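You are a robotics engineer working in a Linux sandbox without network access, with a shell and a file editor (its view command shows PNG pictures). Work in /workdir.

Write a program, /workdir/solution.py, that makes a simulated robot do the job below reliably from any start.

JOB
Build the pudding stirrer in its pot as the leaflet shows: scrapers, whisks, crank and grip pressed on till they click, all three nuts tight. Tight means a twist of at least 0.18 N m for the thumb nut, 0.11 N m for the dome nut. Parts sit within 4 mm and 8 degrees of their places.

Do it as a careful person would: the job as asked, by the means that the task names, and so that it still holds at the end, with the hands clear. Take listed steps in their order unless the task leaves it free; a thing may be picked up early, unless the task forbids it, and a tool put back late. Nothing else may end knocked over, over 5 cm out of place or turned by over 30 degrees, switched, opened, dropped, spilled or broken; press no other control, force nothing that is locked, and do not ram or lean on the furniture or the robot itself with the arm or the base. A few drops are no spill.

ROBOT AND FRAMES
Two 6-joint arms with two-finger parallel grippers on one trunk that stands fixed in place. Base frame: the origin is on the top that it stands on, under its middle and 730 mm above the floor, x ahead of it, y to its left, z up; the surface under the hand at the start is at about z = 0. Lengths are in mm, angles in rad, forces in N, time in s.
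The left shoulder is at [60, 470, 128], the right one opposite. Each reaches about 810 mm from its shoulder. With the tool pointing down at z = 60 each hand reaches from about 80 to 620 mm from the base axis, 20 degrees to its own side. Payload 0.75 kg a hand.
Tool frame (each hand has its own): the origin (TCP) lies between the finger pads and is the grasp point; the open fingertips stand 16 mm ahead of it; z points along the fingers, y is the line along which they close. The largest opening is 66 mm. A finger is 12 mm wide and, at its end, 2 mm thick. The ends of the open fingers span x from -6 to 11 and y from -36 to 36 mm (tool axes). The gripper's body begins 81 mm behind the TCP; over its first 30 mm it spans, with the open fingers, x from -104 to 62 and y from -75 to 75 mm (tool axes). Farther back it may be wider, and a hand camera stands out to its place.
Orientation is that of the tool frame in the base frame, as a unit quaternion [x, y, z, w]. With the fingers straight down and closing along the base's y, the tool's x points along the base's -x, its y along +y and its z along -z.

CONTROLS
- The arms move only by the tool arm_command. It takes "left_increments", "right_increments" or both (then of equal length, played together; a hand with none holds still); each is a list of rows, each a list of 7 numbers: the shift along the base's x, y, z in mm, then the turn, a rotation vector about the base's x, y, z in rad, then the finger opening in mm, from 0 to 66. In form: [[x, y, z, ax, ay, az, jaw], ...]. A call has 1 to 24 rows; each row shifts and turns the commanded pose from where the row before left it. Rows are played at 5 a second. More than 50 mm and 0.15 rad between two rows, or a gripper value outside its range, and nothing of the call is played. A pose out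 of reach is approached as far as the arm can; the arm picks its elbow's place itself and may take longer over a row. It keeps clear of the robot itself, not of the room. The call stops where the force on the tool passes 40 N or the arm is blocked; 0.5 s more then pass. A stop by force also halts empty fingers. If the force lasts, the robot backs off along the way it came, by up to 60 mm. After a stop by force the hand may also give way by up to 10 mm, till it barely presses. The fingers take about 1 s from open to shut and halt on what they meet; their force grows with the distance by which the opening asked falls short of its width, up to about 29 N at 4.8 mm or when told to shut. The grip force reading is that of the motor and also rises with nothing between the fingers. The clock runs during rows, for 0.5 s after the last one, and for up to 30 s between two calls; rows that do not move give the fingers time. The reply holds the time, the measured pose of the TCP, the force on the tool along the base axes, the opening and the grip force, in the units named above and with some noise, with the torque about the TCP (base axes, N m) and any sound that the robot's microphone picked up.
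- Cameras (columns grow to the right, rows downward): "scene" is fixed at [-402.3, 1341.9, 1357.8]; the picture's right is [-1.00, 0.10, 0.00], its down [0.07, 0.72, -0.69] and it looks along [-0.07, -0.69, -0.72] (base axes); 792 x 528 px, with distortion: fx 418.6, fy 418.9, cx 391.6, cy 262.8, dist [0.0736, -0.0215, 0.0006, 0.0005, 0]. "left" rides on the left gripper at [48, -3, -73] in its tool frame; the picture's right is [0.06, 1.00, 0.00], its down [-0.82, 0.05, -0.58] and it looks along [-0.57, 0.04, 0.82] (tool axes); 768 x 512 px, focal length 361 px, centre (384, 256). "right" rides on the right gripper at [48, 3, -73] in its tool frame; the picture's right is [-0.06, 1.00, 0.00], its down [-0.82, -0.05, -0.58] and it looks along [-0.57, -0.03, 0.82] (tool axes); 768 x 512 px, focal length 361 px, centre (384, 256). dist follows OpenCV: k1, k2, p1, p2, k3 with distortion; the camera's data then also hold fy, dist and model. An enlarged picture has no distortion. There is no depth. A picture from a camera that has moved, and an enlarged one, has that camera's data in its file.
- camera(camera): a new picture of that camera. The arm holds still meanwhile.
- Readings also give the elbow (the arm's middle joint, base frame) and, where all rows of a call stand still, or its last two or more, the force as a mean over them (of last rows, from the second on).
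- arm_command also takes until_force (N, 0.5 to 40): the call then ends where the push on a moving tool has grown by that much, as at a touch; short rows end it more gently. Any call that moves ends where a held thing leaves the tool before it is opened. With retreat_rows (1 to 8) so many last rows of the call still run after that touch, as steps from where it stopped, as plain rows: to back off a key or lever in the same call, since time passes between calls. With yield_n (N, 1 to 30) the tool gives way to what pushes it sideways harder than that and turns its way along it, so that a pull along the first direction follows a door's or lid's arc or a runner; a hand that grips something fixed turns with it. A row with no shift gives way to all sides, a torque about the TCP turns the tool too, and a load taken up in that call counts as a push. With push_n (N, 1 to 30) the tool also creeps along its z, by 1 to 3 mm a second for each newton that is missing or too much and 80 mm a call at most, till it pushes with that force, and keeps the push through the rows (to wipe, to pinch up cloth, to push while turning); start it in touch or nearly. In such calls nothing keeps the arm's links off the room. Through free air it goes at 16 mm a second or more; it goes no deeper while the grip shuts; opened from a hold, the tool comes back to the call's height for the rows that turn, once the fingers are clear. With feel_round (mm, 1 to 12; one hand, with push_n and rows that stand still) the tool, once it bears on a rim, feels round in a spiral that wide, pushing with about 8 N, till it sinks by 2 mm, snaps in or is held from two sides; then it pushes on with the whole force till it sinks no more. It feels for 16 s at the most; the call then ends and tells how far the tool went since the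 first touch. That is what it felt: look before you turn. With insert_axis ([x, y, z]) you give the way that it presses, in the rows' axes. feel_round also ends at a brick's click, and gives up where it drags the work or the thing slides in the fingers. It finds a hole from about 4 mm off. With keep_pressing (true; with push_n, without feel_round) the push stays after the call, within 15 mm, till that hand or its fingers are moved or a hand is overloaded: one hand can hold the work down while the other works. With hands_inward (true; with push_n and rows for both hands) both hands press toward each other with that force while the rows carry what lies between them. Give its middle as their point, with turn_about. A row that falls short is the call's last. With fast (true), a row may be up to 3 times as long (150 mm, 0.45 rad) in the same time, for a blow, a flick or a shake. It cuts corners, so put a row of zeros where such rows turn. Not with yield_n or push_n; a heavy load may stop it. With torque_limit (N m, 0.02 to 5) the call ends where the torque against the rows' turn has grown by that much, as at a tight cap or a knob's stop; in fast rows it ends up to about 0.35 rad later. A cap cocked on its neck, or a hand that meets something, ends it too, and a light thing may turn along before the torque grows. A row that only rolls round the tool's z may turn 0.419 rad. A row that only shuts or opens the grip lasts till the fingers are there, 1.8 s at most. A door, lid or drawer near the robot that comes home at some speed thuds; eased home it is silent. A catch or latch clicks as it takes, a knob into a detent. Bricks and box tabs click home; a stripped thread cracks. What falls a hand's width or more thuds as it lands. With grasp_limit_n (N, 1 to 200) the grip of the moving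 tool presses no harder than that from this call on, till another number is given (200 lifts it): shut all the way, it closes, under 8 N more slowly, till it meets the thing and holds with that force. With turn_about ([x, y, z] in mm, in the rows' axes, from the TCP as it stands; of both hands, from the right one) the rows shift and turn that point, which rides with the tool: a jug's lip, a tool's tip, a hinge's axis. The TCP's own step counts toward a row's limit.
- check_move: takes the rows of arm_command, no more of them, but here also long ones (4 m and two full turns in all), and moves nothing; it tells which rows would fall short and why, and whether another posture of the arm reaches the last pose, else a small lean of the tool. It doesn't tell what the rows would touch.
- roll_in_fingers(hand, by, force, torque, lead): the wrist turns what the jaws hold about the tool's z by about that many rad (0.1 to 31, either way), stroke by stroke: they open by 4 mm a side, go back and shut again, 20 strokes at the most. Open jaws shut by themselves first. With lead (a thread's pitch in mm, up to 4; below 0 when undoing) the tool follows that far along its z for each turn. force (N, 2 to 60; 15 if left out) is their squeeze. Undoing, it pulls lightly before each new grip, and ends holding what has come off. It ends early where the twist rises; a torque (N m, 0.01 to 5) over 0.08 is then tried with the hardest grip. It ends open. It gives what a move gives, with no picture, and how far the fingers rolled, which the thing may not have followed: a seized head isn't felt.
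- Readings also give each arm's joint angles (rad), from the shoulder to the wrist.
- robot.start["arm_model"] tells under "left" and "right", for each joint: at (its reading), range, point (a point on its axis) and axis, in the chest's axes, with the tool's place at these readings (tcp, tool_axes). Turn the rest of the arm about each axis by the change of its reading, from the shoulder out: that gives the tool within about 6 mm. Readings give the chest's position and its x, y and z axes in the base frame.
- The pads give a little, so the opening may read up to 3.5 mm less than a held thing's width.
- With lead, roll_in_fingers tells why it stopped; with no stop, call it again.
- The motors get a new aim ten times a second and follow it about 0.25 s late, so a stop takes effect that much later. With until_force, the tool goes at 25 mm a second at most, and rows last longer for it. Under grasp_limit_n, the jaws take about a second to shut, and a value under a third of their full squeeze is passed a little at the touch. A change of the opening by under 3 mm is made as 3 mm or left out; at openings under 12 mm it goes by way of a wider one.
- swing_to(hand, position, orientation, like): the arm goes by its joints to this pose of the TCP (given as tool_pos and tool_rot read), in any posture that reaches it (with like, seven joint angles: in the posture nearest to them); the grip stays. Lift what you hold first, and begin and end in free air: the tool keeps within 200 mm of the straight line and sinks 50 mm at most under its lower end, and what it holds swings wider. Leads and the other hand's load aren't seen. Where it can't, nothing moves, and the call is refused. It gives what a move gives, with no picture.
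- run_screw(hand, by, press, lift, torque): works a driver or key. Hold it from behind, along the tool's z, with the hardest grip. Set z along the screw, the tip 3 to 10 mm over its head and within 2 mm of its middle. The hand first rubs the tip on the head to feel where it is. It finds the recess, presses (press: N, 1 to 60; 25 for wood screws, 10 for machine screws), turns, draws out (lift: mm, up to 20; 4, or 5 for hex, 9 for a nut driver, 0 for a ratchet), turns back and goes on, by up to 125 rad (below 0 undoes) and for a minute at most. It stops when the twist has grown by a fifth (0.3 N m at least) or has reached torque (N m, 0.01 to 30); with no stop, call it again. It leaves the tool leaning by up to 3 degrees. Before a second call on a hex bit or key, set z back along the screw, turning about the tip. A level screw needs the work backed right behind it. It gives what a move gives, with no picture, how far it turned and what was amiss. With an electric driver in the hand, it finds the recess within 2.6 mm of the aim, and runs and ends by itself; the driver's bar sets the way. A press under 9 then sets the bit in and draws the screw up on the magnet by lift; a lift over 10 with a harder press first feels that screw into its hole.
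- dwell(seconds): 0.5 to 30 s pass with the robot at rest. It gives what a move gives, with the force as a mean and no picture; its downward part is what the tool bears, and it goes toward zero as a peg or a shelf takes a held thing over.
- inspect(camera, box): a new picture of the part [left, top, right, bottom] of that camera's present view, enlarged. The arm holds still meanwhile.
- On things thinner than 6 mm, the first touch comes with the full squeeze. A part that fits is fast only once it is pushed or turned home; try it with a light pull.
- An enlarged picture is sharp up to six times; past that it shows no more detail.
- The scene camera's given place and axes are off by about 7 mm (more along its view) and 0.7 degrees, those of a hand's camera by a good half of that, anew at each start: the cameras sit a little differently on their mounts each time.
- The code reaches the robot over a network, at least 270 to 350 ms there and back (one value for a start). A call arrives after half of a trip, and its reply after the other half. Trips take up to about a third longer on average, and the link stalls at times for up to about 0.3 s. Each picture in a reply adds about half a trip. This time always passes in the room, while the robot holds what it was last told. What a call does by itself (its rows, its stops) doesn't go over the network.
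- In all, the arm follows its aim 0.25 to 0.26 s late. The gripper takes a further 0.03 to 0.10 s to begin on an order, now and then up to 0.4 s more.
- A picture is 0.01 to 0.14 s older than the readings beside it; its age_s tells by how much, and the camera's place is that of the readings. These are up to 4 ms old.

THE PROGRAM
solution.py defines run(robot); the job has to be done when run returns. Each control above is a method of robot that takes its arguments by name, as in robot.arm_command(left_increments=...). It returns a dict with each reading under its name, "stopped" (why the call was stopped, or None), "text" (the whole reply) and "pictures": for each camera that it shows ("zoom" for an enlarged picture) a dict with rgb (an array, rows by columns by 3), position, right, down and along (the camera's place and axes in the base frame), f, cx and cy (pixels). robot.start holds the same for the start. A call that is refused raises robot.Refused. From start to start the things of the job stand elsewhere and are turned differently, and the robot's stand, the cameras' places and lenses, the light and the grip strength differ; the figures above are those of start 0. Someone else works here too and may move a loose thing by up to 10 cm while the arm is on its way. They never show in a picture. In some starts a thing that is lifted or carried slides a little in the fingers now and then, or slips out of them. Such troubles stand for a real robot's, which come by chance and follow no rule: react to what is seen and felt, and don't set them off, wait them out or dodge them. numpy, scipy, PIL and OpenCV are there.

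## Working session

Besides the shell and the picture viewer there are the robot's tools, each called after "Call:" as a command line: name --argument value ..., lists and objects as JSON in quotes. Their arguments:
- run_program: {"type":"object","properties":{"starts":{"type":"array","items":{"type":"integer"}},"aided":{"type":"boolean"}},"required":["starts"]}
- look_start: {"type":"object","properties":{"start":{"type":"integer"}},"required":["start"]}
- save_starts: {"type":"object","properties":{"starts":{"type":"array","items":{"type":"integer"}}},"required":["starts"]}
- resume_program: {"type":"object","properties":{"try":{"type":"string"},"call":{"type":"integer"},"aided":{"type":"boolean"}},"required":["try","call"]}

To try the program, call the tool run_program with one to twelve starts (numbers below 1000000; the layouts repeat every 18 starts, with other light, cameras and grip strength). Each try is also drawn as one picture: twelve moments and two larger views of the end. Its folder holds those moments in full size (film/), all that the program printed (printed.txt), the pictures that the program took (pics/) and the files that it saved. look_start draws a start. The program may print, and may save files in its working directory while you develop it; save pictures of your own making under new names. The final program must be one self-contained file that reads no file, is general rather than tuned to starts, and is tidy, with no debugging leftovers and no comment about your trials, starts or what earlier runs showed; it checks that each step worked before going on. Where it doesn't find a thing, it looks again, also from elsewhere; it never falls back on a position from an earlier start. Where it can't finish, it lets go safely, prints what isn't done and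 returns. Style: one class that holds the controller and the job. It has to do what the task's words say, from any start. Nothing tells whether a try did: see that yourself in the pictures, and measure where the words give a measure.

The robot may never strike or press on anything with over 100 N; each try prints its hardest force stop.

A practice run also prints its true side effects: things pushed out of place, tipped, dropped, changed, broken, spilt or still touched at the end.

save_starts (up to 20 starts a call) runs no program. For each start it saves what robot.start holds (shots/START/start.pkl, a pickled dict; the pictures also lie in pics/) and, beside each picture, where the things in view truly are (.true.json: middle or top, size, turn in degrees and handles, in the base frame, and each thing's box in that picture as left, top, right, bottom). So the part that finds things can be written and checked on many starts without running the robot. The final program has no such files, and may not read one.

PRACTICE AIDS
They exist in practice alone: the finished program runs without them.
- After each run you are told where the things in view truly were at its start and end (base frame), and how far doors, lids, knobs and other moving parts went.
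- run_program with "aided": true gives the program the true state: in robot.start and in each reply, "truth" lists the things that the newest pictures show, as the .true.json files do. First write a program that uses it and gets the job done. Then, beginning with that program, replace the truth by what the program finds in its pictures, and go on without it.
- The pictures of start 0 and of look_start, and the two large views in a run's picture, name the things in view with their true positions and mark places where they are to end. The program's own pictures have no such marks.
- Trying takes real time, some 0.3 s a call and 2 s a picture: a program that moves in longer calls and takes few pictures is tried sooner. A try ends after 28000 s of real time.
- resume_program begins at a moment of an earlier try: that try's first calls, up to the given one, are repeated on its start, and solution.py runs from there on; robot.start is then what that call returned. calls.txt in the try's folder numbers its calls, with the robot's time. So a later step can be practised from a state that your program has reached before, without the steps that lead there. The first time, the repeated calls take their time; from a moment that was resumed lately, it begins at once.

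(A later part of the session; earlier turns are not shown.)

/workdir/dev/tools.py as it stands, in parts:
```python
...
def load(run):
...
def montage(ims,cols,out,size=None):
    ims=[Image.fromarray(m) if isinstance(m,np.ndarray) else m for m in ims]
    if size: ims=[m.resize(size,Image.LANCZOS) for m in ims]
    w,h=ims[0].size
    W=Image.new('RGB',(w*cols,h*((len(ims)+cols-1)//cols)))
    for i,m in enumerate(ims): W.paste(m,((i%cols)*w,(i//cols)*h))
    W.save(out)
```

```bash
cd /workdir && cat runs/011_start0/out.txt && cat >> dev/tools.py <<'E'
from types import SimpleNamespace
def views(run):
    files=sorted([x for x in glob.glob(f'{run}/pics/*.png') if not x.split('/')[-1].startswith('000_')],key=lambda x:int(x.split('/')[-1].split('_')[0]))
    V=[]
    with open(f'{run}/views.pkl','rb') as f:
        while True:
            try: d=pickle.load(f)
            except EOFError: break
            v=View(**d); v.file=files[v.index] if v.index<len(files) else None; V.append(v)
    return V
class View(SimpleNamespace):
    @property
    def rgb(s):
        if '_rgb' not in vars(s): s._rgb=np.array(Image.open(s.file).convert('RGB'))
        return s._rgb
E
cd dev && python3 - <<'E'
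from tools import *
V=views('../runs/011_start0')
from collections import defaultdict
G=defaultdict(list)
for v in V:
    if v.tag: G[v.tag].append(v)
import os; os.makedirs('../pics/cu',exist_ok=True)
for k,g in G.items():
    print(k,[ (v.index,v.rgb.shape[:2],int(v.f)) for v in g])
    montage([v.rgb for v in g],3,f"../pics/cu/{k.split(':')[0]}.png",size=(660,440))
E
```

```text
[55 p26 121s] calibrated on 103 pairs of pictures to 0.31 px
[55 p26 121s] left off [ 0.71 -0.09 -0.23 -1.97  1.04  0.96] mount [ 51.02  -5.93 -73.41] [-0.04 -0.14  0.03] base [ 60.17 467.8  127.7 ] [ 0.24 -0.05 -0.  ]
[55 p26 121s] right off [ 0.23 -0.1  -0.26 -1.52  1.85  2.05] mount [ 47.06   0.84 -69.4 ] [-0.08 -0.2   0.08] base [  60.23 -467.8   128.3 ] [-0.21  0.05  0.  ]
[59 p28 132s] left 0 stirring pot 2
[71 p33 162s] left 1 stirrer paddle 5
[81 p37 193s] left 6 pot scraper 4
[96 p43 236s] left 7 whisk cage 6
[108 p48 269s] left 8 thumb nut 5
[120 p53 301s] left 9 pot scraper 5
[135 p59 347s] left 10 whisk cage 6
[147 p64 381s] left 11 thumb nut 5
[154 p67 400s] right 0 stirring pot 3
[167 p72 434s] right 2 half lid 5
[181 p77 474s] right 3 half lid 5
[190 p81 494s] right 4 wooden bridge 4
[205 p87 539s] right 5 shaft bush 6
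[216 p92 566s] right 12 stirrer crank 5
[225 p96 591s] right 13 dome nut 4
[241 p102 636s] right 14 wooden grip 6
0:stirring pot [(26, (512, 768), 870), (27, (512, 768), 872), (64, (512, 768), 870), (65, (512, 768), 872), (66, (512, 768), 870)]
1:stirrer paddle [(28, (512, 768), 870), (29, (512, 768), 872), (30, (512, 768), 872), (31, (512, 768), 872), (32, (512, 768), 872)]
6:pot scraper [(33, (512, 768), 1762), (34, (512, 768), 1756), (35, (512, 768), 1762), (36, (512, 768), 2151)]
7:whisk cage [(37, (512, 768), 1576), (38, (512, 768), 1581), (39, (512, 768), 1576), (40, (512, 768), 2151), (41, (512, 768), 2151), (42, (512, 768), 2151)]
8:thumb nut [(43, (512, 768), 2151), (44, (512, 768), 2151), (45, (512, 768), 2151), (46, (512, 768), 2151), (47, (512, 768), 2151)]
9:pot scraper [(48, (512, 768), 1756), (49, (512, 768), 1745), (50, (512, 768), 1850), (51, (512, 768), 2151), (52, (512, 768), 2151)]
10:whisk cage [(53, (512, 768), 1581), (54, (512, 768), 1576), (55, (512, 768), 1581), (56, (512, 768), 2151), (57, (512, 768), 2151), (58, (512, 768), 2151)]
11:thumb nut [(59, (512, 768), 2151), (60, (512, 768), 2151), (61, (512, 768), 2151), (62, (512, 768), 2151), (63, (512, 768), 2151)]
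2:half lid [(67, (512, 768), 872), (68, (512, 768), 872), (69, (512, 768), 1005), (70, (512, 768), 947), (71, (512, 768), 947)]
3:half lid [(72, (512, 768), 872), (73, (512, 768), 870), (74, (512, 768), 1012), (75, (512, 768), 950), (76, (512, 768), 950)]
4:wooden bridge [(77, (512, 768), 870), (78, (512, 768), 872), (79, (512, 768), 872), (80, (512, 768), 872)]
5:shaft bush [(81, (512, 768), 2151), (82, (512, 768), 2151), (83, (512, 768), 2151), (84, (512, 768), 2151), (85, (512, 768), 2151), (86, (512, 768), 2151)]
12:stirrer crank [(87, (512, 768), 1258), (88, (512, 768), 1258), (89, (512, 768), 1258), (90, (512, 768), 1947), (91, (512, 768), 1838)]
13:dome nut [(92, (512, 768), 2151), (93, (512, 768), 2151), (94, (512, 768), 2151), (95, (512, 768), 2151)]
14:wooden grip [(96, (512, 768), 2134), (97, (512, 768), 2118), (98, (512, 768), 2126), (99, (512, 768), 2151), (100, (512, 768), 2151), (101, (512, 768), 2151)]
```

View /workdir/pics/cu/0.png

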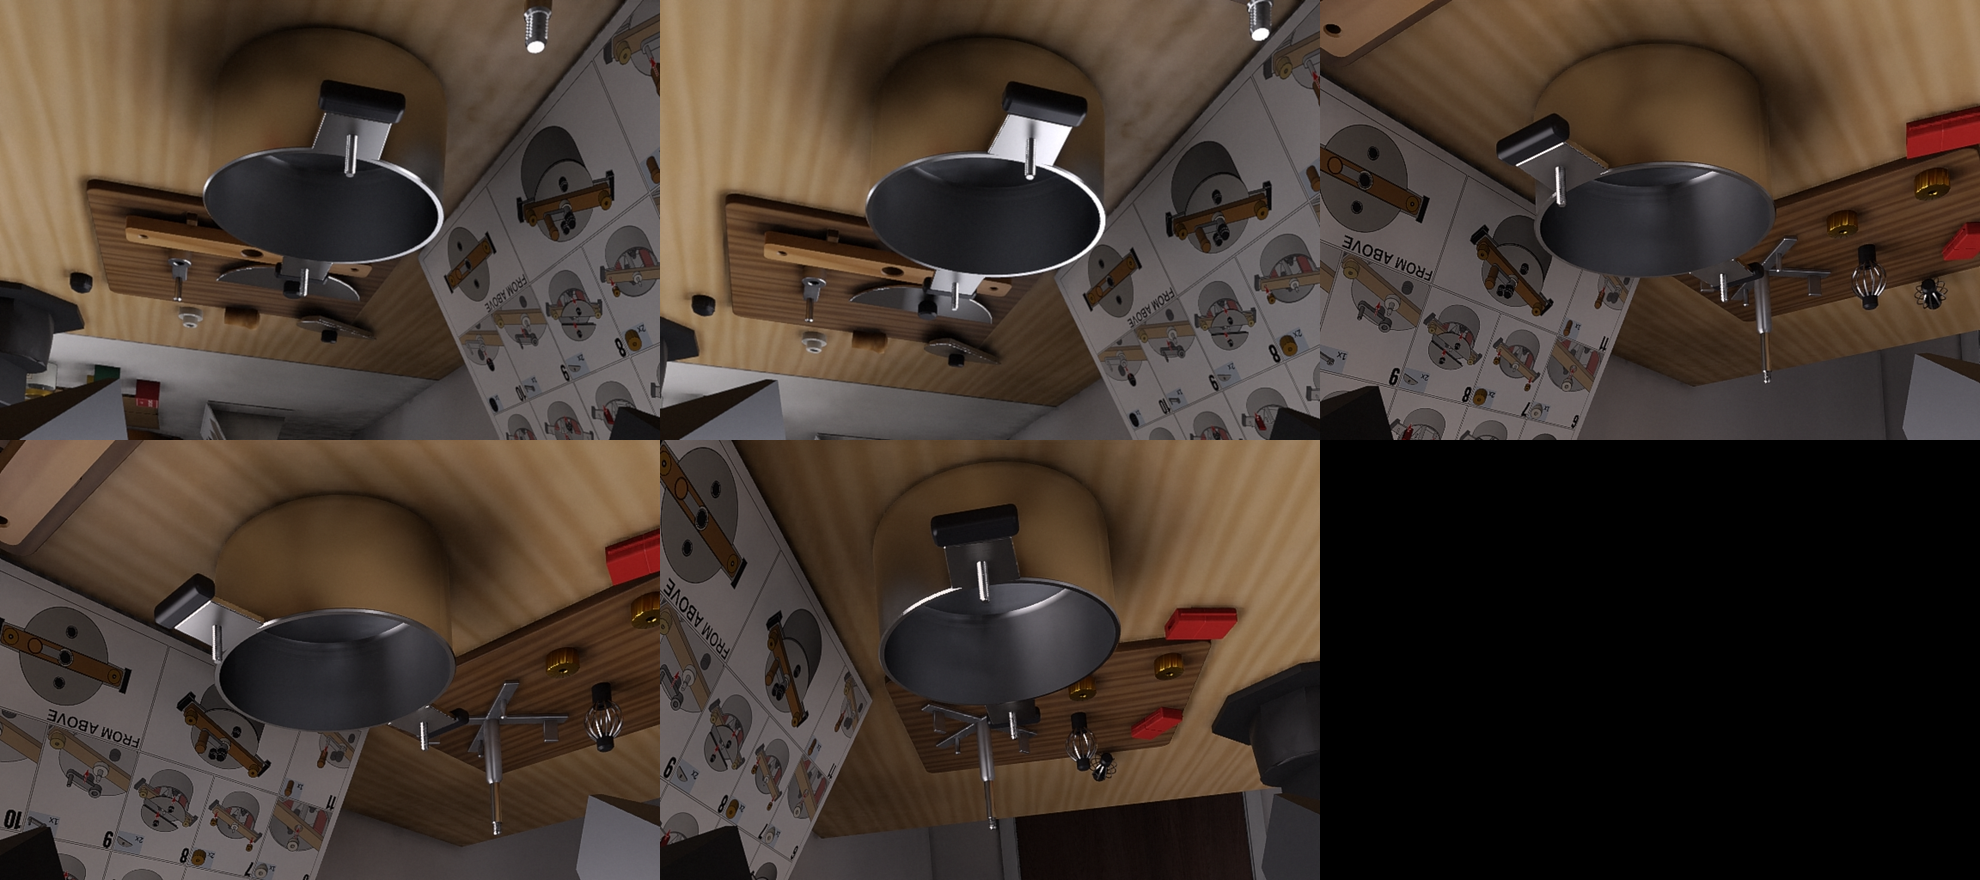

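View /workdir/pics/cu/1.png

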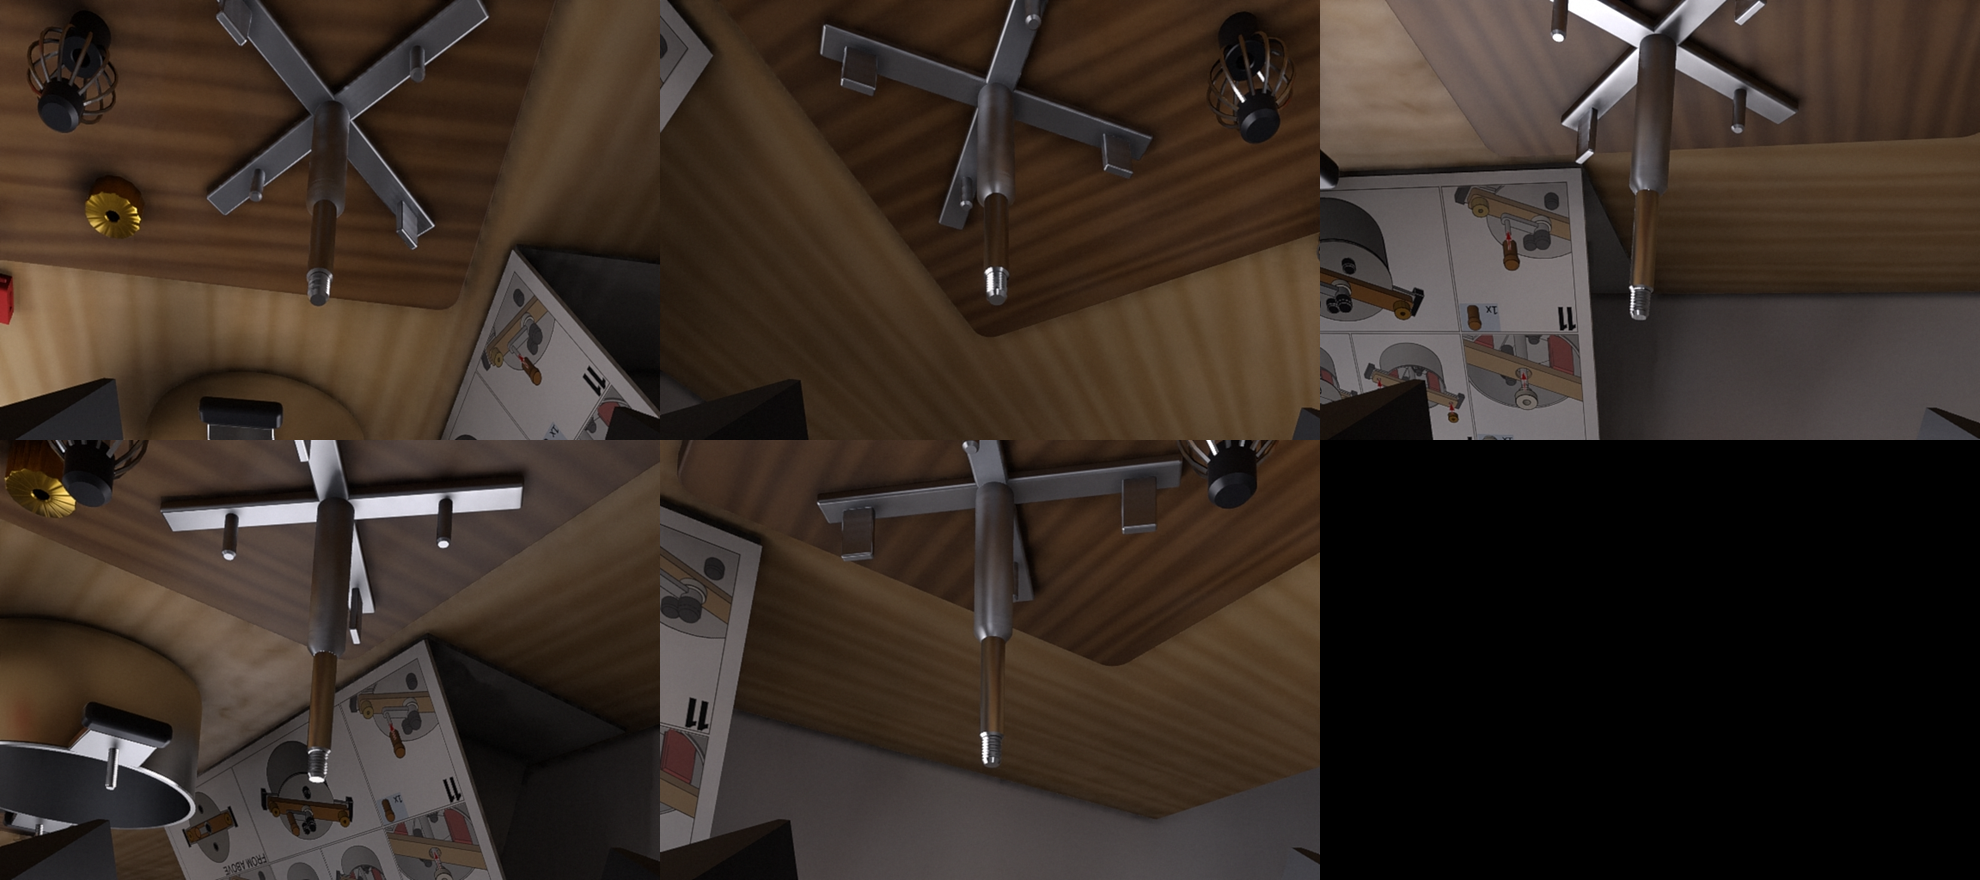

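```bash
cd /workdir/dev && python3 - <<'E'
from tools import *
V={v.index:v for v in views('../runs/011_start0')}
def m(ix,out,cols=3,size=(660,440)): montage([V[i].rgb[::-1,::-1] for i in ix],cols,f'../pics/cu/{out}.png',size=size)
m([33,35,36,48,50,51,52,34,49],'scr')
m([37,40,41,53,54,55,56,57,58],'whisk')
m([43,44,46,81,82,84,92,93,95],'small')
m([87,88,89,90,91,96,97,99,100,101,98,94],'crank')
m([67,68,70,72,74,75,77,78,80],'lid')
E
```

```text
(no output)
```

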